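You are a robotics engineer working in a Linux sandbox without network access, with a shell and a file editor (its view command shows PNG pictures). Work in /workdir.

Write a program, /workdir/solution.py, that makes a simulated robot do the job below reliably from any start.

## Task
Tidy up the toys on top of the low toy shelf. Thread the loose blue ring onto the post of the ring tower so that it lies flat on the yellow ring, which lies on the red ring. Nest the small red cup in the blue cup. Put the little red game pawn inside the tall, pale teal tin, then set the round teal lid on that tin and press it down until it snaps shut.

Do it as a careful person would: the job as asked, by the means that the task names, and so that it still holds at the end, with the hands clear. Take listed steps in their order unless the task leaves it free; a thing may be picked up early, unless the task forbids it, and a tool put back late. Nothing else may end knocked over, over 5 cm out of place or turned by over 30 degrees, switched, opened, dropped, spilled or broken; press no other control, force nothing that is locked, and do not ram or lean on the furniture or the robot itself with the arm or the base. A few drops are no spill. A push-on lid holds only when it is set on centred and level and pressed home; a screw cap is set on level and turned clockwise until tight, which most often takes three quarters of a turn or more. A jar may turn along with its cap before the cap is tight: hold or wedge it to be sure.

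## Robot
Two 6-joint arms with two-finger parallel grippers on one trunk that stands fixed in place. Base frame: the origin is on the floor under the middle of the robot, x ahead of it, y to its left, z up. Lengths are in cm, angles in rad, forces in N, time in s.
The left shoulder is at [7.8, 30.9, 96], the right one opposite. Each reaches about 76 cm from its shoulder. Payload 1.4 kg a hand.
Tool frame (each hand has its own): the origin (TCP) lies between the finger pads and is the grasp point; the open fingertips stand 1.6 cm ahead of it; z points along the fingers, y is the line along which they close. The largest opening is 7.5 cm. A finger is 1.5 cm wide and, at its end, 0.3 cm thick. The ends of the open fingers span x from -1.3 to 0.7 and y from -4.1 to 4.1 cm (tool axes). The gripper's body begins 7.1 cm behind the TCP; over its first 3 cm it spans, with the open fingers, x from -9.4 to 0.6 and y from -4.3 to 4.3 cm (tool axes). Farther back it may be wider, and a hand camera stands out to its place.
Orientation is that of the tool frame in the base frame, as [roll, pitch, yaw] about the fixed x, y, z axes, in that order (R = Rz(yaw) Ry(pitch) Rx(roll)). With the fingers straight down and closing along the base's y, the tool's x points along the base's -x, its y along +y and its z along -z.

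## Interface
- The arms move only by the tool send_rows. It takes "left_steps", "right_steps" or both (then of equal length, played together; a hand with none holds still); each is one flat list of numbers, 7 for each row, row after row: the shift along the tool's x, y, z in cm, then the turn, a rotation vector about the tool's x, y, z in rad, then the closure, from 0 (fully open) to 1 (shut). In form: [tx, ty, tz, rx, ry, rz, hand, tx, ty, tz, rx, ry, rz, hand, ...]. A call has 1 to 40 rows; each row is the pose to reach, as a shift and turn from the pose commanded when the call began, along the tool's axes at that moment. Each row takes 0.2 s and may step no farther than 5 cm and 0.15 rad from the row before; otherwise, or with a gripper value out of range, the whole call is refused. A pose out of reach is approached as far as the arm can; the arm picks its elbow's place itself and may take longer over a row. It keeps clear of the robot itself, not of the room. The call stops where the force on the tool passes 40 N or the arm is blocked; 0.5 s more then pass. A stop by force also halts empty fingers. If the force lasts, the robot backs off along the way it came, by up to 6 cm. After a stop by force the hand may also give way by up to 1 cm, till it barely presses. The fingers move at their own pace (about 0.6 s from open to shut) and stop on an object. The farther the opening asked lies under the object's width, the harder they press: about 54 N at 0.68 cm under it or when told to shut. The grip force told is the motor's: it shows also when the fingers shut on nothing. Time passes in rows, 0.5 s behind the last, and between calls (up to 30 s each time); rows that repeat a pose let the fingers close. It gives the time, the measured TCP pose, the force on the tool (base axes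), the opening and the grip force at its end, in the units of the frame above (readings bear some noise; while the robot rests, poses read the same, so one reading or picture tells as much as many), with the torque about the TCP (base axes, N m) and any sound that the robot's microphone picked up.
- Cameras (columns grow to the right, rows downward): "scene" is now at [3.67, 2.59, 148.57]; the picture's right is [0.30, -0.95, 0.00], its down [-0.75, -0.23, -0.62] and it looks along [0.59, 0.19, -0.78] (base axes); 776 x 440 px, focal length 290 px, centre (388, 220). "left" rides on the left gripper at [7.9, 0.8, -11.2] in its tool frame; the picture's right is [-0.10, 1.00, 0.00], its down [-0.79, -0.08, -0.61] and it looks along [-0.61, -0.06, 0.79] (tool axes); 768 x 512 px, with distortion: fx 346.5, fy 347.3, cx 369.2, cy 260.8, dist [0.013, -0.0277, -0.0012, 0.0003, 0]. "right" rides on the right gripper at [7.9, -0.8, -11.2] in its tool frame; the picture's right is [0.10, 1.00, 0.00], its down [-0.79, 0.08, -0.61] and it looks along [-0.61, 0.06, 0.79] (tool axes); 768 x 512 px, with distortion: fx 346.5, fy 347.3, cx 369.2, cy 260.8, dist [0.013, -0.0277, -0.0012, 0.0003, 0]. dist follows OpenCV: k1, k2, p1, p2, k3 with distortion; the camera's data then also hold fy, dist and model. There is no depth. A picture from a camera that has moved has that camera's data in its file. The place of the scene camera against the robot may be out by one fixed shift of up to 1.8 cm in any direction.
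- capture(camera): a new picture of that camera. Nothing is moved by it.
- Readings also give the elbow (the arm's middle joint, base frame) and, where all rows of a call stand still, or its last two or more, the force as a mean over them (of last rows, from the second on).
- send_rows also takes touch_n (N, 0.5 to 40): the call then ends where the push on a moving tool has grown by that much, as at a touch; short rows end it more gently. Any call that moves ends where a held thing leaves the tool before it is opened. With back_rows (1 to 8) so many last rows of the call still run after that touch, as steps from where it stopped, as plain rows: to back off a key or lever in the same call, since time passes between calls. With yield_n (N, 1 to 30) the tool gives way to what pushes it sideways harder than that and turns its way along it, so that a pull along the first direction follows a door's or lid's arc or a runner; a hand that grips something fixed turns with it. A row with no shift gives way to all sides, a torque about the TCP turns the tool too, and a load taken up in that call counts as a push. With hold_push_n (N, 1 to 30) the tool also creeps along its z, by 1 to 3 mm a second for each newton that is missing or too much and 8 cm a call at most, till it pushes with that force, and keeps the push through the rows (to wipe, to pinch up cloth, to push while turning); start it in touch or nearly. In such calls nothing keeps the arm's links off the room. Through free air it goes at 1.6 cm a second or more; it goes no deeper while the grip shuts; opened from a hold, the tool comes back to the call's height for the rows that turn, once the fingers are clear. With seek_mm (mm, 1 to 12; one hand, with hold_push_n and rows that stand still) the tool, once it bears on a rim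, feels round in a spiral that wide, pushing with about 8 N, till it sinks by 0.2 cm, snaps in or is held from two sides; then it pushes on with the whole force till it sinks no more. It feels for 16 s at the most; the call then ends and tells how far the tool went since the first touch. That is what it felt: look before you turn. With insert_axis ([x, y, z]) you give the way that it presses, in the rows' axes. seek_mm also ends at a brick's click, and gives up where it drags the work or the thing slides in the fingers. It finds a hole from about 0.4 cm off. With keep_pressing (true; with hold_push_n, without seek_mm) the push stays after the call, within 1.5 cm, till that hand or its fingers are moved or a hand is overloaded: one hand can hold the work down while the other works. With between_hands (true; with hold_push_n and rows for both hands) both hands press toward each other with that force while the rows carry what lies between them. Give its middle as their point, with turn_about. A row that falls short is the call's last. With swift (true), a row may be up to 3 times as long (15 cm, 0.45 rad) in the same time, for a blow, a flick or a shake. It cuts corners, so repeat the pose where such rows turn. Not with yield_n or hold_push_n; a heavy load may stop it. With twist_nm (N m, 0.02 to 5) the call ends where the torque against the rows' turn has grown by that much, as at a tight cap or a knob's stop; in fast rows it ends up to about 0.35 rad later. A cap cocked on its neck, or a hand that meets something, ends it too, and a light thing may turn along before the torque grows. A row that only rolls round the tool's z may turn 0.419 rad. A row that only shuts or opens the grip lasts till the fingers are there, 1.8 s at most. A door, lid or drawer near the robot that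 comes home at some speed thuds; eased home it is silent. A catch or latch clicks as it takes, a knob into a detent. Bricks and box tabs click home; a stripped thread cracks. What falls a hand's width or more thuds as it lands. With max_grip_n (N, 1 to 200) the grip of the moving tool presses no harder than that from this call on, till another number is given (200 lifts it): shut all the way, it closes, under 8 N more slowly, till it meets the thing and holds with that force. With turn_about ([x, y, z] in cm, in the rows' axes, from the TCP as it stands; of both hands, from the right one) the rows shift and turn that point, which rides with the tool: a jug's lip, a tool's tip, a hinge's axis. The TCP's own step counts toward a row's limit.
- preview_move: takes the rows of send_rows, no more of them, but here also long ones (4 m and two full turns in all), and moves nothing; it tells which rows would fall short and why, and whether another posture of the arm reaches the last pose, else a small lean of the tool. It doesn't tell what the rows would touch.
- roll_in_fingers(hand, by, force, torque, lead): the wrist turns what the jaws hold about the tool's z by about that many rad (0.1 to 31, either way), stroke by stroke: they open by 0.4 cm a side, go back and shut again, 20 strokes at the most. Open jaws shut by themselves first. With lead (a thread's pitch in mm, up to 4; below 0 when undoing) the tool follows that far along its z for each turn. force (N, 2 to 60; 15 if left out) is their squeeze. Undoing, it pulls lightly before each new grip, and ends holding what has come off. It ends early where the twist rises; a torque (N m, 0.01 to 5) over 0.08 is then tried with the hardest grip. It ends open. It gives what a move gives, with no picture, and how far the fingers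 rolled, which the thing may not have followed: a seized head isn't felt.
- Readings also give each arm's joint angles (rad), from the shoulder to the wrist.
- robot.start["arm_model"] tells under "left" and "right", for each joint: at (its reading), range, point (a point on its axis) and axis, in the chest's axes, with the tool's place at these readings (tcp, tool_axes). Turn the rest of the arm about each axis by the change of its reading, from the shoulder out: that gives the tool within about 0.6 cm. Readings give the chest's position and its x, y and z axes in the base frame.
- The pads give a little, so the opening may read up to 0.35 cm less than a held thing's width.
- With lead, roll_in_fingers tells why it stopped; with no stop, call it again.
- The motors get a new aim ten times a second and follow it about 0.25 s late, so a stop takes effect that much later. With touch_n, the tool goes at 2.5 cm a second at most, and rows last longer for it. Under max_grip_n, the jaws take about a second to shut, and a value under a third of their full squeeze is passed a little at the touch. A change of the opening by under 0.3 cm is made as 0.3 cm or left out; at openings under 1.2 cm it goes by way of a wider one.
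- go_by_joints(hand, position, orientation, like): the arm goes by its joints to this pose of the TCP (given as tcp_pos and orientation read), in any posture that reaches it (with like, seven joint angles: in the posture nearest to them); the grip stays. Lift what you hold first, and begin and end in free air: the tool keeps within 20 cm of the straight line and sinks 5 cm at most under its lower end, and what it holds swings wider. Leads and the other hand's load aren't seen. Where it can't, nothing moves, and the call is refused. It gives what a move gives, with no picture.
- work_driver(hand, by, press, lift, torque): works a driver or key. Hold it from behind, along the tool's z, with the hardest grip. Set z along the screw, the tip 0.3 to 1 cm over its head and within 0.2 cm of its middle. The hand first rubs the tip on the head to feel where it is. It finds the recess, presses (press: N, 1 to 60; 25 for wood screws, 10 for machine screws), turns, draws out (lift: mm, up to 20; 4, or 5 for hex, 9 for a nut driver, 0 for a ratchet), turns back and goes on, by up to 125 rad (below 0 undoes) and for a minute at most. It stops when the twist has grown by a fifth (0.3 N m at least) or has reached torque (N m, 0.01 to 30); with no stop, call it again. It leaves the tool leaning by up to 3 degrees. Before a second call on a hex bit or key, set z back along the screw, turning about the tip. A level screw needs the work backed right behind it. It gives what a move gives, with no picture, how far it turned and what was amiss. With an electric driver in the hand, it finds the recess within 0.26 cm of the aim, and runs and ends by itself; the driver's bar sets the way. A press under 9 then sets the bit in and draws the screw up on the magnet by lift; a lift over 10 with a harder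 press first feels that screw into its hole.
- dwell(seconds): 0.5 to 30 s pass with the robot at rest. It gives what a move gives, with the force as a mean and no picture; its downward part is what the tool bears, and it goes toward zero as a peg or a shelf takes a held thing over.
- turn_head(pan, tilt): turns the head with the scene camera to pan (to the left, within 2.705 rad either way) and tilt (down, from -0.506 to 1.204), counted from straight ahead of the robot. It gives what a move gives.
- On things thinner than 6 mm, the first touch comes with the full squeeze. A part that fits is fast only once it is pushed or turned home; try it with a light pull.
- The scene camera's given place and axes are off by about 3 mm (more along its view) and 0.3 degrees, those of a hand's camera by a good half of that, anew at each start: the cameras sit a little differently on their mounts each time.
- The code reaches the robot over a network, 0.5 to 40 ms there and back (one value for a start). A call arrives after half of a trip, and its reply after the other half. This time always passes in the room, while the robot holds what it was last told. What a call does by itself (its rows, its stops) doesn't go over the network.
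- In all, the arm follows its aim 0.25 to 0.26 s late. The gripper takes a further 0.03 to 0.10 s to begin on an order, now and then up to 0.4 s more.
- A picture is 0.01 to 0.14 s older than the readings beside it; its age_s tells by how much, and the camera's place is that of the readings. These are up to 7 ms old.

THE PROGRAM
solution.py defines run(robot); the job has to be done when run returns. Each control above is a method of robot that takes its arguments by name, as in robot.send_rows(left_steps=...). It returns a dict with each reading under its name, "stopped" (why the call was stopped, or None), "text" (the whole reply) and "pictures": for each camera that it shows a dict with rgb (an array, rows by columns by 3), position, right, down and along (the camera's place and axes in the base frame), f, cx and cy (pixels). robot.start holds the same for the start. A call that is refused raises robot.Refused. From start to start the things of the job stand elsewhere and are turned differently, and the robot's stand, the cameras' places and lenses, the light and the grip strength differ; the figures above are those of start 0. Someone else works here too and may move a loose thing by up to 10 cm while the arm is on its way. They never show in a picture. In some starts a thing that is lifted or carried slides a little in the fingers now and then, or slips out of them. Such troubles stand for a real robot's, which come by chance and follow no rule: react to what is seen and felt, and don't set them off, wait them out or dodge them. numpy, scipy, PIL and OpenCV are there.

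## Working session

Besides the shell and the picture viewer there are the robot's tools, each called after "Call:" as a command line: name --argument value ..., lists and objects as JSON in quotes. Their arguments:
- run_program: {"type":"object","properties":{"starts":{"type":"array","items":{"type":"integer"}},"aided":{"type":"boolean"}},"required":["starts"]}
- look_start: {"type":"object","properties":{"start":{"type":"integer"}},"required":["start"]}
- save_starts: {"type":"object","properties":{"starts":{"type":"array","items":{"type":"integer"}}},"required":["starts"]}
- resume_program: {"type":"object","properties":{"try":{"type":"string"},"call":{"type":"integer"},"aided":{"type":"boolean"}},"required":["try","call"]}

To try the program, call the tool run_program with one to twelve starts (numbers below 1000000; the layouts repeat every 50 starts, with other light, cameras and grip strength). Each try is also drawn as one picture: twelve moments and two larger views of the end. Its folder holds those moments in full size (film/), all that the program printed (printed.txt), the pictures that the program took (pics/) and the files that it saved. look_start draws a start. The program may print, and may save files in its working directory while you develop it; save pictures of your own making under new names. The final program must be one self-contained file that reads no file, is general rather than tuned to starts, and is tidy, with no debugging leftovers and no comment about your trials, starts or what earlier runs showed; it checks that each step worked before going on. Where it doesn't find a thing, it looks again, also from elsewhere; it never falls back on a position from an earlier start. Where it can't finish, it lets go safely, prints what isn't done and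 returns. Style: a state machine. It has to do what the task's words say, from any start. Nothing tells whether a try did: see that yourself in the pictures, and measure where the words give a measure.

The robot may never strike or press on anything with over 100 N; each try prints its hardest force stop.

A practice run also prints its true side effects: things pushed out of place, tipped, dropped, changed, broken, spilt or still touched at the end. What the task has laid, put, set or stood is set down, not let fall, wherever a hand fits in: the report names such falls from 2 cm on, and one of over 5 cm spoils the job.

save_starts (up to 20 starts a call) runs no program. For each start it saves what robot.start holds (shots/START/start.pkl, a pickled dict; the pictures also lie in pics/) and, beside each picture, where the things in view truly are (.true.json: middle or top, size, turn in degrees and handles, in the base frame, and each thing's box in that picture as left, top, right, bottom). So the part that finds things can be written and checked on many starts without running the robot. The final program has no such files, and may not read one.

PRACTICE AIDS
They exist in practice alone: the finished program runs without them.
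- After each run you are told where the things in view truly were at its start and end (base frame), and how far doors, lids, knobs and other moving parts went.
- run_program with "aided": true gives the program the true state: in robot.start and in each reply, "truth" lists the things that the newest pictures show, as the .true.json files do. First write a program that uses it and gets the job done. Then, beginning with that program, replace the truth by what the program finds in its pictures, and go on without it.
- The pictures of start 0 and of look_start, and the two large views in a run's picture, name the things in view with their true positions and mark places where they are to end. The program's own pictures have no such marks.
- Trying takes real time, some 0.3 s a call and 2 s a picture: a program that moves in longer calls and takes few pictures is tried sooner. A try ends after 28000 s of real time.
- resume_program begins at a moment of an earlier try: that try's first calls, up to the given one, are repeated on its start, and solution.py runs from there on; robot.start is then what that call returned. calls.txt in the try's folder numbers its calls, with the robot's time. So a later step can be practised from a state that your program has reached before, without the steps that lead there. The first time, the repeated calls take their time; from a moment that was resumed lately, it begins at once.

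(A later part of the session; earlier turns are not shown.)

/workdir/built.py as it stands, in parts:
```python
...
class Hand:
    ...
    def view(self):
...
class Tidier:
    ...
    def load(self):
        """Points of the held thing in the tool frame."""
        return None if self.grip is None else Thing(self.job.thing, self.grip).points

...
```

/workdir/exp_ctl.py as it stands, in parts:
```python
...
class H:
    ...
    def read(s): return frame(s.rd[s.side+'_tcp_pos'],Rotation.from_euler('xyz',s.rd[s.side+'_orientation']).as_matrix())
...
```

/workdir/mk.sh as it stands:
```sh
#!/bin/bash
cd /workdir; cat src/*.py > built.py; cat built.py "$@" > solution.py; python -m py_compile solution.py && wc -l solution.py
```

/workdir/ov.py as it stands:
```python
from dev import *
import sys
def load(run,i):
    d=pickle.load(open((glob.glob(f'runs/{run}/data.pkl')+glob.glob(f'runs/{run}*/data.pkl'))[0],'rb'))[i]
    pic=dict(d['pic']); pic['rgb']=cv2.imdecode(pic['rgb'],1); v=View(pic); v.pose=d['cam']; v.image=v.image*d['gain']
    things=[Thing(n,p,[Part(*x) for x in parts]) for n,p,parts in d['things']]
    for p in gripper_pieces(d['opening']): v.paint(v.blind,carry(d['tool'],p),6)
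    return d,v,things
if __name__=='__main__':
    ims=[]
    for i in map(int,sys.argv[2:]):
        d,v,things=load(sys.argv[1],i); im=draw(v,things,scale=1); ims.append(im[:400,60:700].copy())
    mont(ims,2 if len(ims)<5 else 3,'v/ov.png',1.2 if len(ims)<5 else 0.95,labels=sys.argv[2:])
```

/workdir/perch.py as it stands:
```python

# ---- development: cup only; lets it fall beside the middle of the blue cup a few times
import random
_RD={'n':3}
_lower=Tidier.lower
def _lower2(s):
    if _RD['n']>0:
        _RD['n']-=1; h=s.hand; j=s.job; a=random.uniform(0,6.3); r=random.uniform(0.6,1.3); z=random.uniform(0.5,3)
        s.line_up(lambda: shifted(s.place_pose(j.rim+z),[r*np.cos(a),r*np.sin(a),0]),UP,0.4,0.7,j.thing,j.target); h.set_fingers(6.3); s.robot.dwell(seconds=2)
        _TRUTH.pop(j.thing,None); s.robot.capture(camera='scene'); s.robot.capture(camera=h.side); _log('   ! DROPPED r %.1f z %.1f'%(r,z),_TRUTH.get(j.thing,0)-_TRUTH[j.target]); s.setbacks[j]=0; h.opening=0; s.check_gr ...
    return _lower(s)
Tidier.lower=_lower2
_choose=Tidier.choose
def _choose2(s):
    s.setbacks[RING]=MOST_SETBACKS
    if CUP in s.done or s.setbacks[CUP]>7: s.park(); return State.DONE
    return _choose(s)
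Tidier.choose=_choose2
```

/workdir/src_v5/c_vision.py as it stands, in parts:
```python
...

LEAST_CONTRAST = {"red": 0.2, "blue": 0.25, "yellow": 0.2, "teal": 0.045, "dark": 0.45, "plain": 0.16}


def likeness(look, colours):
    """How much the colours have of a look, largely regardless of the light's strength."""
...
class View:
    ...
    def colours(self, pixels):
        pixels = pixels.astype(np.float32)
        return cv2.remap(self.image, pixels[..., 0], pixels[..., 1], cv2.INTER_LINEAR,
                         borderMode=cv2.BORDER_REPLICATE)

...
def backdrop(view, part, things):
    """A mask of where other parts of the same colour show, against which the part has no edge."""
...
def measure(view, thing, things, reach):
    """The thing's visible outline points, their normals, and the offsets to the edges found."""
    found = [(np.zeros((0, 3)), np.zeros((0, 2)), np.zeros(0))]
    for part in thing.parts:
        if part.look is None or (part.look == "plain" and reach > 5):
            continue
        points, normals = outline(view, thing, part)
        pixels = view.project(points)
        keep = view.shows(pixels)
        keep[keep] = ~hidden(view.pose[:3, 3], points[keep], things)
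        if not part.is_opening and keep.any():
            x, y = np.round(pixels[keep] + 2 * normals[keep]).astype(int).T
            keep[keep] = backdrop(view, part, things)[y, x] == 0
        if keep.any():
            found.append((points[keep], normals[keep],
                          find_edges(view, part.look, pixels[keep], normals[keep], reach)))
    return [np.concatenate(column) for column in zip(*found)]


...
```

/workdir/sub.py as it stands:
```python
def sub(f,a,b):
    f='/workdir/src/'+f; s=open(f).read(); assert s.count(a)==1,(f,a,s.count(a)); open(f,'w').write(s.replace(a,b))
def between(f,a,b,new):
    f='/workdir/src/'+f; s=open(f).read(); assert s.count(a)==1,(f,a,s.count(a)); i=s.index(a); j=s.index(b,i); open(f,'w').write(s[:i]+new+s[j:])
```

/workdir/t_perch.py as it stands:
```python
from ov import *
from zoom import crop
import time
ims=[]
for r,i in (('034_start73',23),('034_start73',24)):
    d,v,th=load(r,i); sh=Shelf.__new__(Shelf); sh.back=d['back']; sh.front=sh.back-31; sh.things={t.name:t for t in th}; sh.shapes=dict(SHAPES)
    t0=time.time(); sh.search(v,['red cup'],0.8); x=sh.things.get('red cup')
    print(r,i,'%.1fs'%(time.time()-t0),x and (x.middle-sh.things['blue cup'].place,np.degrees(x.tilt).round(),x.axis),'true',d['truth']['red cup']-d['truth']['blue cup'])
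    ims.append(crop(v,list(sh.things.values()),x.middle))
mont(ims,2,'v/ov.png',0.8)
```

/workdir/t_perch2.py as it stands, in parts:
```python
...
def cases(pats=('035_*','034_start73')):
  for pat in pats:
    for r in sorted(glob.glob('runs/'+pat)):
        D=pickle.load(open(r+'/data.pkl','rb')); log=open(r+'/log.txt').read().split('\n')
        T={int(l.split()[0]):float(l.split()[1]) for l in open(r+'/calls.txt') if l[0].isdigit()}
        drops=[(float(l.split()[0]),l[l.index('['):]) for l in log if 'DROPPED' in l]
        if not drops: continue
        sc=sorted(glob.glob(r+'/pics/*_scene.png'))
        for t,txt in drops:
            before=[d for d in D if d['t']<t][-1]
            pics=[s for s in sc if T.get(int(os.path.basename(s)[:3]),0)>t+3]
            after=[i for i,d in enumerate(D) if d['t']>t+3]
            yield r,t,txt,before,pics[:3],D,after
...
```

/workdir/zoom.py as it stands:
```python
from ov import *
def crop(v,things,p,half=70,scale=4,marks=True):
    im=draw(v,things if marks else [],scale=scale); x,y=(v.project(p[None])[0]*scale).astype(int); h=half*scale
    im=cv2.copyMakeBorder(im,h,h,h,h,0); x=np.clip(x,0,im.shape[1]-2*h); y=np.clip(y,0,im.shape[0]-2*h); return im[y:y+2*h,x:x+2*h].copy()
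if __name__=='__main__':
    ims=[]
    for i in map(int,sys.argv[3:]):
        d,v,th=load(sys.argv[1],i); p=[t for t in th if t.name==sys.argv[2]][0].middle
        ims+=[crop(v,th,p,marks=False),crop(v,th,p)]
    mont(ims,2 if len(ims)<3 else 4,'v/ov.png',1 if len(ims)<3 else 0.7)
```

View /workdir/v/ov.png

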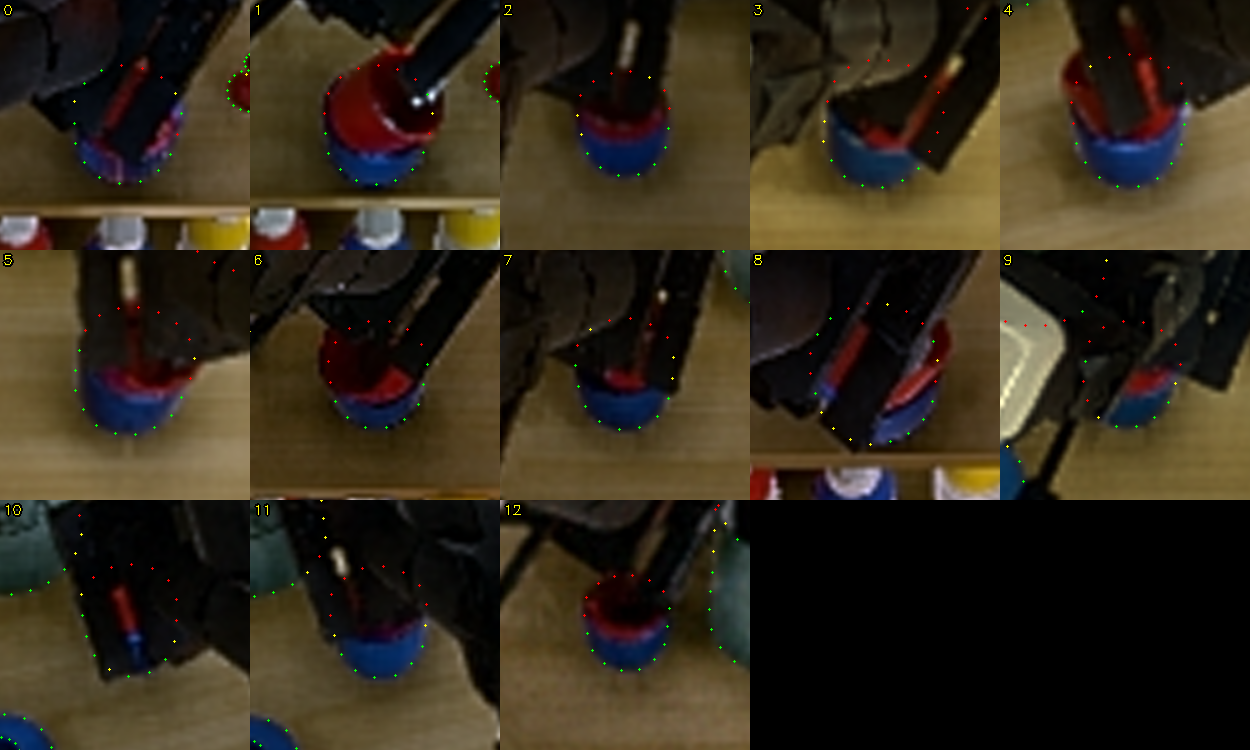

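```bash
cd /workdir; sed -i 's/0)>t+3\]/0)>t+3][1:]/' t_perch2.py; python t_perch2.py
```

```text
035_start1 71.9 [-0.2  0.1  1.9 37. ] 7.4/17 0.43 | blue [-0.2  0.2 -0. ] red (array([-0.2,  0.3,  2.9]), 0, True) | blue [-0.2  0.2 -0. ] red (array([-0.2,  0.3,  2.9]), 0, True)
035_start1 130.7 [ 0.  -0.2  1.3 35. ] 7.3/18 0.40 | blue None red (array([ 1.1, -0.5,  2. ]), 0, False) | blue None red (array([ 1. , -0.4,  2. ]), 0, False)Traceback (most recent call last):
  File "/workdir/t_perch2.py", line 31, in <module>
    pic={**json.load(open(pics[0][:-3]+'json')),'rgb':cv2.imread(pics[0])[...,::-1]}
                          ~~~~^^^
IndexError: list index out of range
```

View /workdir/v/ov.png

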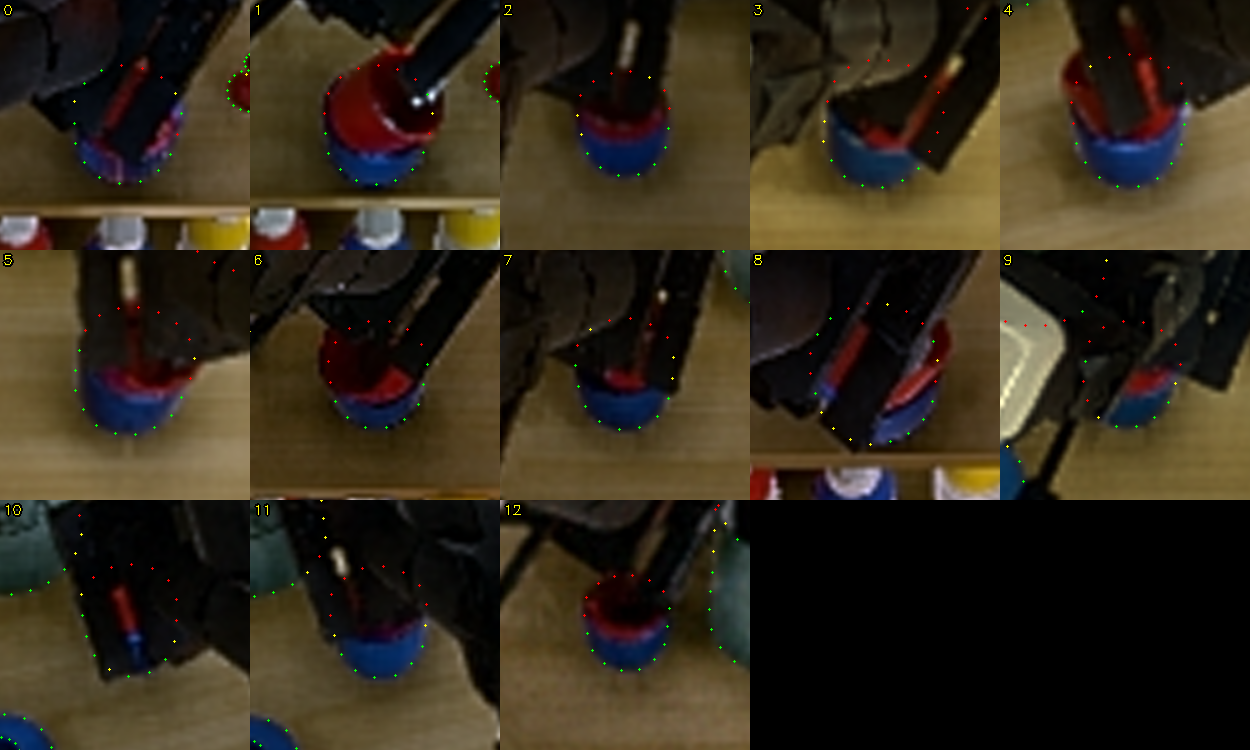

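```bash
cd /workdir; python - <<'EOF'
s=open('t_perch2.py').read()
a=s.index("        sc=sorted("); b=s.index("            after=")
s=s[:a]+"""        C=pickle.load(open(r+'/calls.pkl','rb')); sc=sorted(glob.glob(r+'/pics/*_scene.png'))[1:]
        ts=[(rep.get('t'),C[i-1][0]) for i,(n,k,rep,_) in enumerate(C) if n=='capture' and k['camera']=='scene']
        for t,txt in drops:
            before=[d for d in D if d['t']<t][-1]
            pics=[s for s,(u,prev) in zip(sc,ts) if u>t and prev=='turn_head']
"""+s[b:]
open('t_perch2.py','w').write(s)
EOF
python t_perch2.py
```

```text
Traceback (most recent call last):
  File "/workdir/t_perch2.py", line 30, in <module>
    for r,t,txt,d,pics,D,after in cases():
                                  ~~~~~^^
  File "/workdir/t_perch2.py", line 15, in cases
    pics=[s for s,(u,prev) in zip(sc,ts) if u>t and prev=='turn_head']
                                            ^^^
TypeError: '>' not supported between instances of 'NoneType' and 'float'
```

View /workdir/v/ov.png

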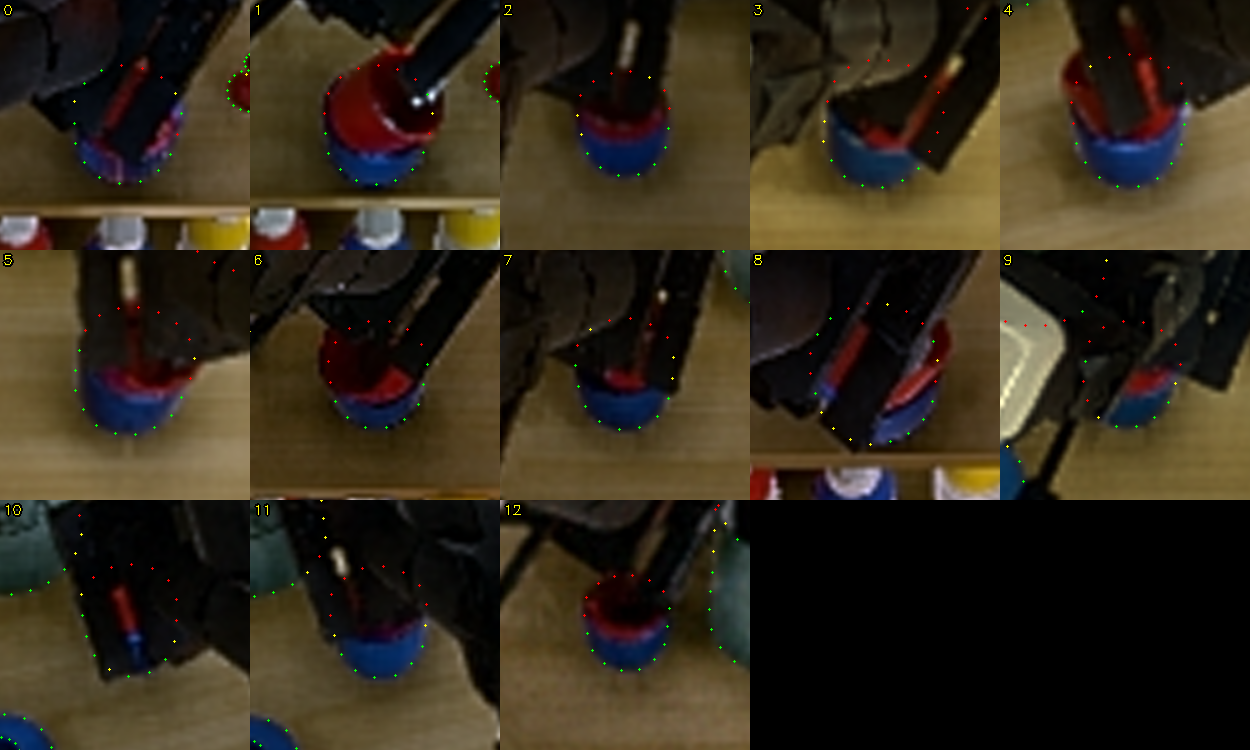

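```bash
cd /workdir; sed -i "s/ts=\[(rep.get('t'),C\[i-1\]\[0\])/ts=[(C[i-1][2].get('t') or 0,C[i-1][0])/" t_perch2.py; python t_perch2.py
```

```text
035_start1 71.9 [-0.2  0.1  1.9 37. ] 7.4/17 0.43 | blue [-0.2  0.2 -0. ] red (array([-0.2,  0.3,  2.9]), 0, True) | blue [-0.2  0.2 -0. ] red (array([-0.2,  0.3,  2.9]), 0, True)
035_start1 130.7 [ 0.  -0.2  1.3 35. ] 7.3/18 0.40 | blue None red (array([ 1.1, -0.5,  2. ]), 0, False) | blue None red (array([ 1. , -0.4,  2. ]), 0, False)
035_start10 70.5 [0.1 0.  1.  2. ] 7.3/16 0.46 | blue [-0.1  0.1 -0. ] red (array([-0.2,  0.1,  3. ]), 1, True) | blue [-0.1  0.1 -0. ] red (array([-0.2,  0.1,  3. ]), 1, True)
035_start14 94.9 [-0.3 -0.3  3.  15. ] 9.5/19 0.50 | blue None red (array([ 1.9, -0.7,  2. ]), 0, False) | blue None red (array([ 1.9, -0.7,  2. ]), 0, False)
035_start14 160.3 [ 0.2  0.1  1.4 31. ] 9.9/19 0.52 | blue [0. 0. 0.] red (array([-0.1, -0.1,  2.9]), 0, True) | blue [-0.1 -0.1 -0. ] red (array([-0.1, -0.1,  2.9]), 0, True)
035_start14 205.6 [-0.3 -0.1  1.7 29. ] 8.1/19 0.43 | blue [-0.  -0.1 -0. ] red (array([-0.1, -0.1,  4.8]), 29, True) | blue [-0.1 -0.1 -0. ] red (array([-0.1, -0.1,  4.8]), 29, True)
035_start20 70.2 [-0.1  0.2  1.3 35. ] 6.7/16 0.42 | blue None red (array([1. , 0.7, 2. ]), 0, False) | blue [-0.2  0.1 -0. ] red (array([-0.2,  0. ,  2.9]), 0, True)
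035_start23 64.5 [-0.1 -0.5  3.5 11. ] 8.3/16 0.52 | blue [0. 0. 0.] red None | blue [-0.3  0.1 -0. ] red (array([-0.3,  0.2,  2.9]), 0, True)
035_start30 75.2 [ 0.1 -0.1  1.5 38. ] 9.6/21 0.46 | blue None red (array([ 1.4, -0.5,  2. ]), 0, False) | blue None red (array([ 1.4, -0.5,  2. ]), 0, False)
035_start35 77.0 [ 0.1  0.2  1.9 35. ] 6.9/16 0.43 | blue None red (array([ 2.2, -0.3,  2. ]), 0, False) | blue None red (array([ 2.2, -0.3,  2. ]), 0, False)
035_start35 145.6 [ 0.3 -0.1  1.4 31. ] 7.8/16 0.49 | blue None red (array([ 2.6, -0.9,  2.1]), 0, False) | blue None red (array([ 2.6, -0.9,  2.1]), 0, False)
035_start35 230.7 [ 0.  -0.3  1.9 31. ] 7.8/16 0.49 | blue None red (array([ 1.9, -1.1,  2. ]), 0, False) | blue None red (array([ 1.8, -1.1,  2. ]), 0, False)
035_start4 67.7 [-0.1 -0.1  1.   4. ] 7.7/16 0.48 | blue [-0.1  0.1 -0. ] red (array([-0.2,  0.2,  2.9]), 1, True) | blue [-0.1  0.1 -0. ] red (array([-0.2,  0.3,  2.9]), 1, True)
```

View /workdir/v/ov.png

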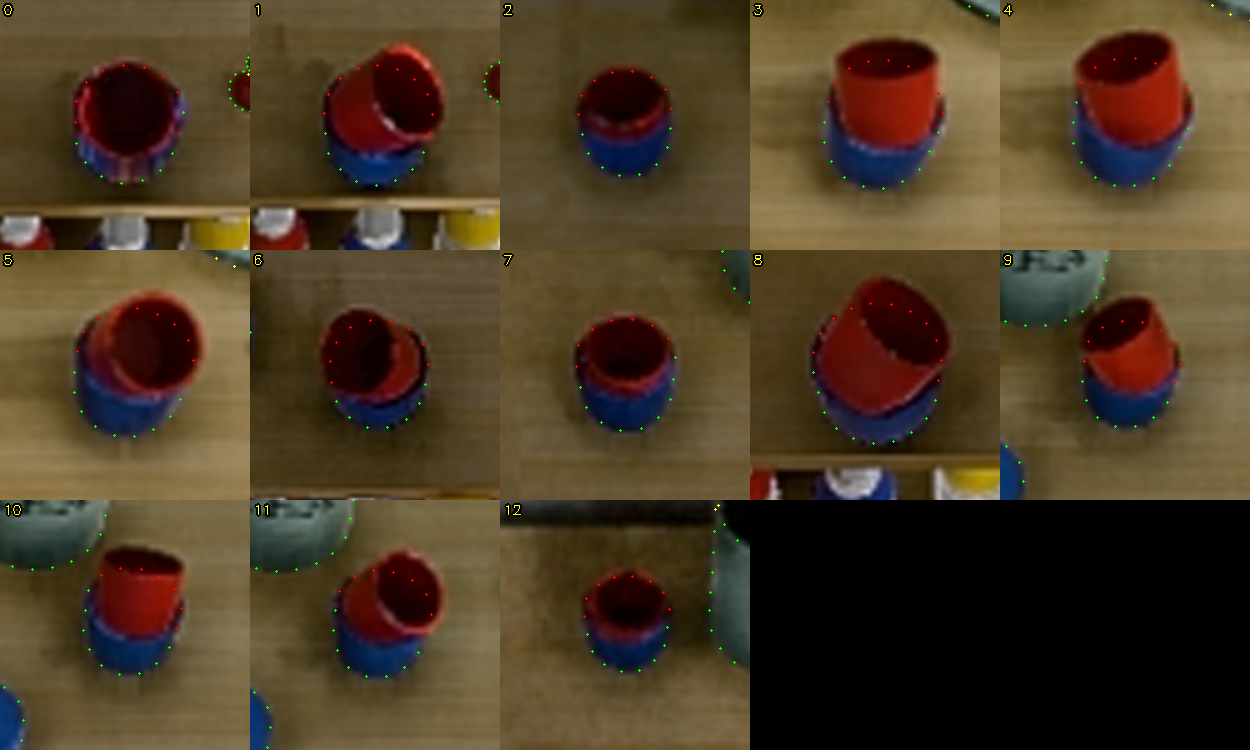

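```bash
cd /workdir; cp -r src src_v6; python - <<'EOF'
from sub import *
sub('c_vision.py','''            keep[keep] = backdrop(view, part, things)[y, x] == 0
''','''            keep[keep] = backdrop(view, part, things)[y, x] == 0
        if part.look == "blue" and keep.any():
            keep &= likeness("red", view.colours((pixels - normals)[None])[0]) < COVERED_BY_RED
''')
sub('c_vision.py','''"plain": 0.16}
''','''"plain": 0.16}
COVERED_BY_RED = 0.35
''')
sub('c_vision.py','''    """The thing's visible outline points, their normals, and the offsets to the edges found."""''','''    """The thing's visible outline points, their normals, and the offsets to the edges found.

    Where a blue part shows red, a red toy is in front of it, even if that one isn't known yet.
    """''')
EOF
python t_perch2.py
```

```text
035_start1 71.9 [-0.2  0.1  1.9 37. ] 7.4/8 0.92 | blue [0. 0. 0.] red (array([-0. ,  0.1,  2.7]), 1, True) | blue [-0.2  0.3 -0. ] red (array([-0.2,  0.3,  2.9]), 0, True)
035_start1 130.7 [ 0.  -0.2  1.3 35. ] 6.3/7 0.91 | blue [0. 0. 0.] red (array([-0.1,  0. ,  4.7]), 29, True) | blue [-0.3  0.2 -0. ] red (array([-0.3,  0.1,  4.9]), 28, True)
035_start10 70.5 [0.1 0.  1.  2. ] 7.3/8 0.92 | blue [0. 0. 0.] red (array([-0.1,  0.1,  2.9]), 1, True) | blue [-0.1  0.1 -0. ] red (array([-0.2,  0.1,  3. ]), 1, True)
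035_start14 94.9 [-0.3 -0.3  3.  15. ] 8.5/10 0.85 | blue [0. 0. 0.] red (array([-0.1, -0. ,  2.9]), 1, True) | blue [-0.2 -0.1  0. ] red (array([-0.3, -0.1,  3. ]), 1, True)
035_start14 160.3 [ 0.2  0.1  1.4 31. ] 9.4/10 0.94 | blue [0. 0. 0.] red (array([-0.1, -0.1,  2.9]), 0, True) | blue [-0.1 -0.1 -0. ] red (array([-0.1, -0.1,  2.9]), 0, True)
035_start14 205.6 [-0.3 -0.1  1.7 29. ] 8.1/10 0.81 | blue [0. 0. 0.] red (array([-0.1, -0.1,  4.8]), 29, True) | blue [-0.1 -0.1 -0. ] red (array([-0.1, -0.1,  4.8]), 29, True)
035_start20 70.2 [-0.1  0.2  1.3 35. ] 5.8/6 0.97 | blue [0. 0. 0.] red (array([-0.1,  0. ,  2.8]), 0, True) | blue [-0.2  0.1 -0. ] red (array([-0.2,  0. ,  2.9]), 0, True)
035_start23 64.5 [-0.1 -0.5  3.5 11. ] 7.6/8 0.95 | blue [0. 0. 0.] red None | blue [-0.3  0.1 -0. ] red (array([-0.3,  0.2,  2.9]), 0, True)
035_start30 75.2 [ 0.1 -0.1  1.5 38. ] 8.8/9 0.98 | blue [0. 0. 0.] red (array([-0.1,  0.1,  2.8]), 0, True) | blue [-0.1  0.1 -0. ] red (array([-0.2,  0.1,  2.9]), 0, True)
035_start35 77.0 [ 0.1  0.2  1.9 35. ] 6.9/8 0.86 | blue [0. 0. 0.] red (array([-0.1,  0. ,  2.9]), 0, True) | blue [-0.2  0.  -0. ] red (array([-0.2,  0. ,  2.9]), 0, True)
035_start35 145.6 [ 0.3 -0.1  1.4 31. ] 7.2/8 0.91 | blue [0. 0. 0.] red (array([ 0.1, -0.3,  3.2]), 1, True) | blue [ 0.2 -0.4  0.1] red (array([ 0.2, -0.5,  3. ]), 0, True)
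035_start35 230.7 [ 0.  -0.3  1.9 31. ] 7.0/8 0.87 | blue [0. 0. 0.] red (array([-0.1, -0.1,  2.9]), 1, True) | blue [-0.1 -0.1 -0. ] red (array([-0.2, -0.1,  2.9]), 0, True)
035_start4 67.7 [-0.1 -0.1  1.   4. ] 7.7/8 0.97 | blue [0. 0. 0.] red (array([-0. ,  0.2,  2.8]), 1, True) | blue [-0.1  0.1 -0. ] red (array([-0.2,  0.3,  2.9]), 1, True)
```

```bash
cd /workdir; python t_nest.py 2>&1 | tail -4; python t_perch.py; ./mk.sh hooks.py perch.py
```

```text
scene known {'at [ 1.69 -0.15  3.23] 1.01': 1, 'met': 22, 'at [ 0.84 -0.09  1.92] 0.53': 1, 'at [0.85 0.09 1.96] 0.52': 1, 'nored': 2, 'at [0.78 0.01 1.79] 0.54': 1, 'at [0.9  0.09 2.02] 0.52': 1, 'at [0.91 0.19 2.  ] 0.52': 1, 'at [0.75 0.05 1.8 ] 0.54': 1, 'at [ 0.81 -0.04  1.89] 0.53': 1}
scene unknown {'met': 32}
hand known {'met': 63, 'at [-0.25  0.27  0.78] 0.08': 1, 'at [-0.24  0.28  0.73] 0.08': 1, 'at [-0.28 -0.41  0.75] 0.09': 1, 'at [-0.32  0.24  0.82] 0.08': 1}
hand unknown {'nored': 26, 'met': 38, 'at [-0.24 -0.36  0.71] 0.09': 1, 'at [ 1.31 -1.14 -1.39] 0.06': 1, 'at [-0.26 -0.38  0.74] 0.09': 1}
034_start73 23 0.6s (array([-0.28,  0.36,  5.1 ]), np.float64(29.0), array([0.02, 0.48, 0.88])) true [ 0.   0.3  1.4 30. ]
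034_start73 24 0.6s (array([-0.29,  0.36,  5.08]), np.float64(28.0), array([0.01, 0.48, 0.88])) true [ 0.   0.3  1.4 30. ]
1850 solution.py
```

Call:
run_program --starts '[1,20,30,35,14,7,26,33]' --aided true

```text
start 1: the program ran to its end; ended at 135 s after 73 calls; force stops 0; side effects: none; picture: runs/036_start1/film.png
truly, at the start (base frame, cm): tower ring middle [41.6, 8.7, 70.9], turned 64.0 degrees; tower ring middle [56.7, 17.0, 74.3], turned 180.0 degrees; stacking cup middle [62.2, 1.4, 72.0], turned 92.0 degrees; stacking cup top [41.7, -5.9, 70.5], turned -99.0 degrees; game pawn middle [45.1, -13.4, 72.1], turned 121.0 degrees; tea caddy middle [63.7, -9.6, 76.4], turned -76.0 degrees; stacking cup middle [41.7, -5.9, 72.1], turned -99.0 degrees; leafy plant middle [50.3, 49.8, 85.2], turned 180.0 degrees; tea caddy lid middle [59.7, -27.0, 71.7], turned 180.0 degrees
truly, at the end (base frame, cm): tower ring middle [41.6, 8.7, 70.9], turned 64.0 degrees; tower ring middle [56.7, 17.0, 74.3], turned 180.0 degrees; stacking cup middle [41.8, -5.9, 73.3], turned 82.0 degrees; stacking cup top [41.8, -5.9, 70.5], turned -99.0 degrees; game pawn middle [45.1, -13.4, 72.1], turned 121.0 degrees; tea caddy middle [63.7, -9.6, 76.4], turned -76.0 degrees; leafy plant middle [50.3, 49.8, 85.2], turned 180.0 degrees
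GRASP: the left arm was stopped: stopped in row 7 (left hand): the held thing left the tool; the commanded pose is now the measured one
LOWER: the fingers do not hold the red cup (opening 6.26 cm)
NOT done: thread the blue ring onto the post
Done: nest the red cup in the blue cup
NOT done: put the pawn in the tin
NOT done: press the lid onto the tin

start 20: the program ran to its end; ended at 243 s after 150 calls; force stops 0; side effects: none; picture: runs/036_start20/film.png
truly, at the start (base frame, cm): tower ring middle [42.9, 8.7, 70.9], turned 167.0 degrees; tower ring middle [48.0, 19.9, 74.3], turned 180.0 degrees; stacking cup middle [58.5, 5.8, 72.0], turned 111.0 degrees; stacking cup top [39.2, -2.3, 70.5], turned 74.0 degrees; game pawn middle [39.9, -18.3, 72.1], turned 163.0 degrees; tea caddy middle [56.9, -11.0, 76.4], turned -15.0 degrees; leafy plant middle [45.3, 54.8, 85.2], turned 180.0 degrees; stacking cup middle [39.2, -2.3, 72.1], turned 74.0 degrees; tea caddy lid middle [51.0, -24.1, 71.7], turned 180.0 degrees; tower ring middle [48.0, 19.9, 72.5], turned 180.0 degrees; ring tower middle [48.0, 19.9, 76.0], turned 180.0 degrees
truly, at the end (base frame, cm): tower ring middle [42.9, 8.7, 70.9], turned 167.0 degrees; tower ring middle [48.0, 19.9, 74.3], turned 180.0 degrees; stacking cup middle [39.1, -2.5, 72.9], turned 85.0 degrees; stacking cup top [39.1, -2.5, 70.5], turned 74.0 degrees; game pawn middle [39.9, -18.3, 72.1], turned 163.0 degrees; tea caddy middle [56.9, -11.0, 76.4], turned -15.0 degrees; leafy plant middle [45.3, 54.8, 85.2], turned 180.0 degrees
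LOWER: the fingers do not hold the red cup (opening 6.35 cm)
LOWER: the fingers do not hold the red cup (opening 6.29 cm)
LOWER: the fingers do not hold the red cup (opening 6.35 cm)
NOT done: thread the blue ring onto the post
Done: nest the red cup in the blue cup
NOT done: put the pawn in the tin
NOT done: press the lid onto the tin

start 30: the program ran to its end; ended at 98 s after 54 calls; force stops 0; side effects: none; picture: runs/036_start30/film.png
truly, at the start (base frame, cm): tower ring middle [36.6, 12.9, 70.9], turned -100.0 degrees; tower ring middle [46.2, 27.0, 74.3], turned -180.0 degrees; stacking cup middle [54.7, 7.8, 72.0], turned -31.0 degrees; stacking cup top [36.1, 1.1, 70.5], turned 24.0 degrees; game pawn middle [39.8, -14.6, 72.1], turned -155.0 degrees; tea caddy middle [53.3, -4.0, 76.4], turned 113.0 degrees; stacking cup middle [36.1, 1.1, 72.1], turned 24.0 degrees; tower ring middle [46.2, 27.0, 72.5], turned -180.0 degrees; ring tower middle [46.2, 27.0, 76.0], turned -180.0 degrees; tea caddy lid middle [49.2, -17.0, 71.7], turned -180.0 degrees
truly, at the end (base frame, cm): tower ring middle [36.6, 12.9, 70.9], turned -100.0 degrees; tower ring middle [46.2, 27.0, 74.3], turned -180.0 degrees; stacking cup middle [36.0, 1.4, 75.1], turned -26.0 degrees; stacking cup top [36.1, 1.2, 70.5], turned 24.0 degrees; game pawn middle [39.8, -14.6, 72.1], turned -155.0 degrees; tea caddy middle [53.3, -4.0, 76.4], turned 113.0 degrees; leafy plant middle [45.3, 59.8, 85.2], turned 180.0 degrees; tower ring middle [46.2, 27.0, 72.5], turned -180.0 degrees; ring tower middle [46.2, 27.0, 76.0], turned -180.0 degrees
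LOWER: the fingers do not hold the red cup (opening 6.29 cm)
NOT done: thread the blue ring onto the post
Done: nest the red cup in the blue cup
NOT done: put the pawn in the tin
NOT done: press the lid onto the tin

start 35: the program ran to its end; ended at 109 s after 55 calls; force stops 0; side effects: none; picture: runs/036_start35/film.png
truly, at the start (base frame, cm): tower ring middle [50.6, -4.3, 70.9], turned 50.0 degrees; tower ring middle [58.0, 14.6, 74.3], turned 180.0 degrees; stacking cup middle [68.6, 2.5, 72.0], turned 78.0 degrees; stacking cup top [57.6, -14.3, 70.5], turned 61.0 degrees; game pawn middle [49.7, -31.2, 72.1], turned -104.0 degrees; tea caddy middle [68.2, -8.8, 76.4], turned 88.0 degrees; stacking cup middle [57.6, -14.3, 72.1], turned 61.0 degrees; tower ring middle [58.0, 14.6, 72.5], turned 180.0 degrees; ring tower middle [58.0, 14.6, 76.0], turned 180.0 degrees
truly, at the end (base frame, cm): tower ring middle [50.6, -4.3, 70.9], turned 50.0 degrees; tower ring middle [58.0, 14.6, 74.3], turned 180.0 degrees; stacking cup middle [57.5, -14.3, 73.2], turned 62.0 degrees; stacking cup top [57.6, -14.3, 70.5], turned 62.0 degrees; game pawn middle [49.7, -31.2, 72.1], turned -104.0 degrees; tea caddy middle [64.3, -5.3, 76.4], turned 87.0 degrees
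LOWER: the fingers do not hold the red cup (opening 6.35 cm)
NOT done: thread the blue ring onto the post
Done: nest the red cup in the blue cup
NOT done: put the pawn in the tin
NOT done: press the lid onto the tin

start 14: the program ran to its end; ended at 263 s after 160 calls; force stops 0; side effects: none; picture: runs/036_start14/film.png
truly, at the start (base frame, cm): tower ring middle [47.9, -4.1, 70.9], turned -62.0 degrees; tower ring middle [63.1, 17.0, 74.3], turned 180.0 degrees; stacking cup middle [70.4, -0.9, 72.0], turned 4.0 degrees; stacking cup top [53.1, -17.4, 70.5], turned -58.0 degrees; game pawn middle [54.8, -27.4, 72.1], turned -48.0 degrees; tea caddy middle [68.6, -14.3, 76.4], turned -12.0 degrees; stacking cup middle [53.1, -17.4, 72.1], turned -58.0 degrees
truly, at the end (base frame, cm): tower ring middle [47.9, -4.1, 70.9], turned -62.0 degrees; tower ring middle [63.1, 17.0, 74.3], turned 180.0 degrees; stacking cup middle [52.9, -17.9, 72.9], turned -77.0 degrees; stacking cup top [52.9, -17.9, 70.5], turned -66.0 degrees; game pawn middle [54.8, -27.4, 72.1], turned -48.0 degrees; tea caddy middle [68.6, -14.3, 76.4], turned -12.0 degrees
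GRASP: the right arm was stopped: stopped in row 8 (right hand): the held thing left the tool; the commanded pose is now the measured one
LOWER: the fingers do not hold the red cup (opening 6.35 cm)
LOWER: the fingers do not hold the red cup (opening 6.29 cm)
LOWER: the fingers do not hold the red cup (opening 6.26 cm)
GRASP: the fingers do not hold the red cup (opening 0.0 cm)
NOT done: thread the blue ring onto the post
Done: nest the red cup in the blue cup
NOT done: put the pawn in the tin
NOT done: press the lid onto the tin

start 7: the program ran to its end; ended at 150 s after 86 calls; force stops 0; side effects: none; picture: runs/036_start7/film.png
truly, at the start (base frame, cm): tower ring middle [46.0, 2.9, 70.9], turned -35.0 degrees; tower ring middle [54.4, 17.0, 74.3], turned 180.0 degrees; stacking cup middle [62.9, 0.2, 72.0], turned 82.0 degrees; stacking cup top [43.2, -7.4, 70.5], turned -46.0 degrees; game pawn middle [44.8, -28.3, 72.1], turned -164.0 degrees; tea caddy middle [60.8, -11.7, 76.4], turned -105.0 degrees; leafy plant middle [50.3, 49.8, 85.2], turned 180.0 degrees; stacking cup middle [43.2, -7.4, 72.1], turned -46.0 degrees; tea caddy lid middle [57.4, -27.0, 71.7], turned 180.0 degrees
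truly, at the end (base frame, cm): tower ring middle [46.0, 2.9, 70.9], turned -35.0 degrees; tower ring middle [54.4, 17.0, 74.3], turned 180.0 degrees; stacking cup middle [43.2, -7.3, 72.8], turned 12.0 degrees; stacking cup top [43.2, -7.3, 70.5], turned -44.0 degrees; game pawn middle [44.8, -28.3, 72.1], turned -164.0 degrees; tea caddy middle [60.8, -11.7, 76.4], turned -105.0 degrees; leafy plant middle [50.3, 49.8, 85.2], turned 180.0 degrees
LOWER: the fingers do not hold the red cup (opening 6.28 cm)
LOWER: the fingers do not hold the red cup (opening 6.32 cm)
NOT done: thread the blue ring onto the post
Done: nest the red cup in the blue cup
NOT done: put the pawn in the tin
NOT done: press the lid onto the tin

start 26: the program ran to its end; ended at 324 s after 189 calls; force stops 0; side effects: none; picture: runs/036_start26/film.png
truly, at the start (base frame, cm): tower ring middle [37.7, -0.7, 70.9], turned 40.0 degrees; tower ring middle [52.3, 22.0, 74.3], turned 180.0 degrees; stacking cup middle [55.6, 8.5, 72.0], turned -52.0 degrees; stacking cup top [48.2, -5.7, 70.5], turned 13.0 degrees; game pawn middle [36.6, -14.2, 72.1], turned -155.0 degrees; tea caddy middle [58.3, -8.0, 76.4], turned 180.0 degrees; stacking cup middle [48.2, -5.7, 72.1], turned 13.0 degrees; tea caddy lid middle [55.3, -22.0, 71.7], turned 180.0 degrees; tower ring middle [52.3, 22.0, 72.5], turned 180.0 degrees; ring tower middle [52.3, 22.0, 76.0], turned 180.0 degrees
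truly, at the end (base frame, cm): tower ring middle [37.7, -0.7, 70.9], turned 40.0 degrees; tower ring middle [52.3, 22.0, 74.3], turned 180.0 degrees; stacking cup middle [48.3, -5.8, 72.9], turned -117.0 degrees; stacking cup top [48.3, -5.8, 70.5], turned 7.0 degrees; game pawn middle [36.6, -14.2, 72.1], turned -155.0 degrees; tea caddy middle [58.3, -8.0, 76.4], turned 180.0 degrees; leafy plant middle [45.3, 54.8, 85.2], turned 180.0 degrees
LOWER: the fingers do not hold the red cup (opening 6.25 cm)
LOWER: the fingers do not hold the red cup (opening 6.33 cm)
LOWER: the fingers do not hold the red cup (opening 6.3 cm)
NOT done: thread the blue ring onto the post
Done: nest the red cup in the blue cup
NOT done: put the pawn in the tin
NOT done: press the lid onto the tin

start 33: the program ran to its end; ended at 256 s after 153 calls; force stops 0; side effects: none; picture: runs/036_start33/film.png
truly, at the start (base frame, cm): tower ring middle [46.6, 5.7, 70.9], turned 173.0 degrees; tower ring middle [58.0, 19.5, 74.3], turned 180.0 degrees; stacking cup middle [59.7, 3.8, 72.0], turned 87.0 degrees; stacking cup top [52.3, -5.3, 70.5], turned -118.0 degrees; game pawn middle [45.6, -21.6, 72.1], turned -46.0 degrees; tea caddy middle [66.8, -8.6, 76.4], turned -176.0 degrees; stacking cup middle [52.3, -5.3, 72.1], turned -118.0 degrees; leafy plant middle [55.3, 54.8, 85.2], turned 180.0 degrees; tea caddy lid middle [61.0, -24.5, 71.7], turned 180.0 degrees
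truly, at the end (base frame, cm): tower ring middle [46.6, 5.7, 70.9], turned 173.0 degrees; tower ring middle [58.0, 19.5, 74.3], turned 180.0 degrees; stacking cup middle [51.8, -5.3, 72.9], turned 152.0 degrees; stacking cup top [51.8, -5.3, 70.5], turned -107.0 degrees; game pawn middle [45.6, -21.6, 72.1], turned -46.0 degrees; tea caddy middle [66.8, -8.6, 76.4], turned -176.0 degrees
LOWER: the fingers do not hold the red cup (opening 6.26 cm)
LOWER: the fingers do not hold the red cup (opening 6.26 cm)
LOWER: the fingers do not hold the red cup (opening 6.26 cm)
NOT done: thread the blue ring onto the post
Done: nest the red cup in the blue cup
NOT done: put the pawn in the tin
NOT done: press the lid onto the tin
```

```bash
cd /workdir; python summ.py 036; grep -v "slide\|swing" runs/036_start30/log.txt | tail -22
```

```text
036_start1 done 1 looks 17 [red l54] !56.8  stopped in row 7 (left hand): the held thing left the tool; the comm <57.5 GRASP -> the left arm was stopped: stopped in row 7 (left hand): the held thing left the t> [red l46] !106.7 DROPPED r 1.0 z 1.0 [0. 0. 1. 4.] ~127.4INSPE 
      END ring at [41.6  8.7 70.   0. ] | red cup at [41.8 -5.9 71.   4. ] | pawn 19.0 z0.0 t0 | lid unseen 
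036_start7 done 1 looks 22 [red l50] !67.9 DROPPED r 1.2 z 2.0 [-0.2  0.   1.5 32. ] ~88.9INSPE [red l58] !120.2 DROPPED r 0.7 z 0.7 [0.  0.  0.8 0. ] ~142.1INSPE 
      END ring at [46.   2.9 70.   0. ] | red cup at [43.2 -7.3 70.8  0. ] | pawn 23.1 z0.0 t0 | lid unseen 
036_start14 done 1 looks 42 [red r58] !58.2  stopped in row 8 (right hand): the held thing left the tool; the com <58.9 GRASP -> the right arm was stopped: stopped in row 8 (right hand): the held thing left the> [red r58] !106.1 DROPPED r 0.9 z 0.9 [ 0.2  0.   1.8 34. ] ~123.0INSPE [red r16] !153.5 DROPPED r 1.1 z 2.0 [ 0.   0.1  1.4 38. ] ~170.2INSPE [red r16] !203.9 DROPPED r 1.1 z 2.8 [-0.2  0.2  1.4 30. ] ~220.6INSPE [red r58] <237.7 GRASP -> the fingers do not hold the red cup (opening 0.0 cm)> ~256.3INSPE 
      END ring at [47.9 -4.1 70.   0. ] | red cup at [ 52.9 -17.9  70.9   0. ] | pawn 19.0 z0.0 t0 | lid unseen 
036_start20 done 1 looks 44 [red l38] !69.5 DROPPED r 1.2 z 1.8 [-0.2  0.1  1.5 31. ] ~89.3INSPE [red l52] !121.9 DROPPED r 1.2 z 2.6 [-0.1 -0.2  1.5 32. ] ~140.9INSPE [red r58] !179.9 DROPPED r 0.7 z 1.0 [ 0.2  0.2  1.3 36. ] ~198.2INSPE [red r16] 
      END ring at [42.9  8.7 70.   0. ] | red cup at [39.1 -2.5 70.9  0. ] | pawn 18.5 z0.0 t0 | lid unseen 
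036_start26 done 1 looks 55 [red l38] ~46.3REACH [red l34] !90.1 DROPPED r 1.0 z 1.5 [-0.1  0.2  1.8 30. ] ~110.7INSPE [red l16] !140.1 DROPPED r 1.2 z 1.0 [ 0.3  0.1  1.8 34. ] ~161.5INSPE [red r34] ~204.1SET_D [red l30] !251.7 DROPPED r 0.7 z 1.8 [-0.2 -0.1  1.8 29. ] ~271.1INSPE [red r52] 
      END ring at [37.7 -0.7 70.   0. ] | red cup at [48.3 -5.8 70.9  0. ] | pawn 22.6 z0.0 t0 | lid unseen 
036_start30 done 1 looks 13 [red l50] !72.1 DROPPED r 1.3 z 1.2 [-0.1  0.2  1.5 31. ] ~91.1INSPE 
      END ring 17.1 z0.0 t0 | red cup at [36.   1.4 71.5 31. ] | pawn 17.2 z0.0 t0 | lid unseen 
036_start33 done 1 looks 45 [red l38] !64.0 DROPPED r 1.3 z 1.0 [-0.2  0.   1.5 33. ] ~83.9INSPE [red r58] !123.8 DROPPED r 0.7 z 2.5 [ 0.2 -0.2  1.5 31. ] ~142.3INSPE [red l34] !185.4 DROPPED r 0.6 z 1.6 [ 0.2 -0.2  1.8 31. ] ~205.7INSPE [red l28] 
      END ring at [46.6  5.7 70.   0. ] | red cup at [51.8 -5.3 70.9  0. ] | pawn 24.9 z0.0 t0 | lid unseen 
036_start35 done 1 looks 13 [red l58] !77.0 DROPPED r 0.7 z 3.0 [-0.1  0.   1.   4. ] ~100.2INSPE 
      END ring at [50.6 -4.3 70.   0. ] | red cup at [ 57.5 -14.3  71.    4. ] | pawn 29.7 z0.0 t0 | lid unseen 
  62.8   look 9 left d [ 0.02 -0.17 -0.03] [ 0.  -0.4 -0.1] tin:54/67 lid:14/19 blue cup:53/56 pawn:38/43
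  62.8        rel [0.03 0.31 7.58] lean [-0.2 -0.3] T0  grip [2.9  0.   3.22] true [0.  0.3 7.6 1. ]
  62.8 CARRY -> State.LOWER
  62.8   stance merit 3.8 head -43 height 1.7
  64.6   look 10 left d [0.03 0.14 0.  ] [ 0.1 -0.   0. ] tin:50/64 lid:10/15 blue cup:50/54 pawn:38/43
  64.6        rel [ 0.46 -0.61  5.16] lean [ 0.3 -0.4] T1  grip [ 2.93 -0.    3.2 ] true [ 0.5 -0.7  5.1  1. ]
  68.3   look 11 left d [ 0.05 -0.04  0.07] [-0.1 -0.1 -0. ] tin:54/66 lid:10/14 blue cup:47/50 pawn:39/44
  68.3        rel [ 0.55 -1.24  5.28] lean [ 0.3 -0.2] T0  grip [ 2.93 -0.    3.19] true [ 0.5 -1.2  5.2  1. ]
  69.6     fingers (6.3,) 6.29 0.1
  72.1    ! DROPPED r 1.3 z 1.2 [-0.1  0.2  1.5 31. ]
  74.6     fingers (6.1,) 5.99 0.0
  75.7 RECOVER -> State.SURVEY
  85.0   head plant[50.6, 61.5] tin[54.0, -3.2] tower[46.7, 28.2] ring[37.1, 13.7] lid[50.0, -16.3] blue cup[36.5, 1.9] pawn[40.5, -13.8] red cup[36.5, 2.0]L0.9
  85.0 SURVEY -> State.CHOOSE
  85.0 CHOOSE -> State.INSPECT
  91.1   look 12 left d [-0.06 -0.09 -0.09] [-0.   0.1  0. ] tin:69/81 tower:7/9 ring:27/28 lid:47/53 blue cup:34/38 pawn:6/7 red cup:28/34
  91.1        rel [0.39 0.06 1.43] lean [0.7 0.6] T1 L grip [ 0.3   0.45 18.9 ] true [-0.1  0.2  1.5 31. ]
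  91.1 INSPECT -> State.CHECK
  91.1 CHECK -> State.SURVEY
  98.2   head plant[50.6, 61.5] tin[53.9, -3.1] tower[46.7, 28.2] ring[37.0, 13.7] lid[50.0, -16.2] blue cup[36.5, 2.0] pawn[40.5, -13.8]
  98.2 SURVEY -> State.CHOOSE
  98.2 END ring 17.1 z0.0 t0 | red cup at [36.   1.4 71.5 31. ] | pawn 17.2 z0.0 t0 | lid unseen
```

```bash
cd /workdir; python zoom.py 036_start30 "red cup" 12
```

```text
(no output)
```

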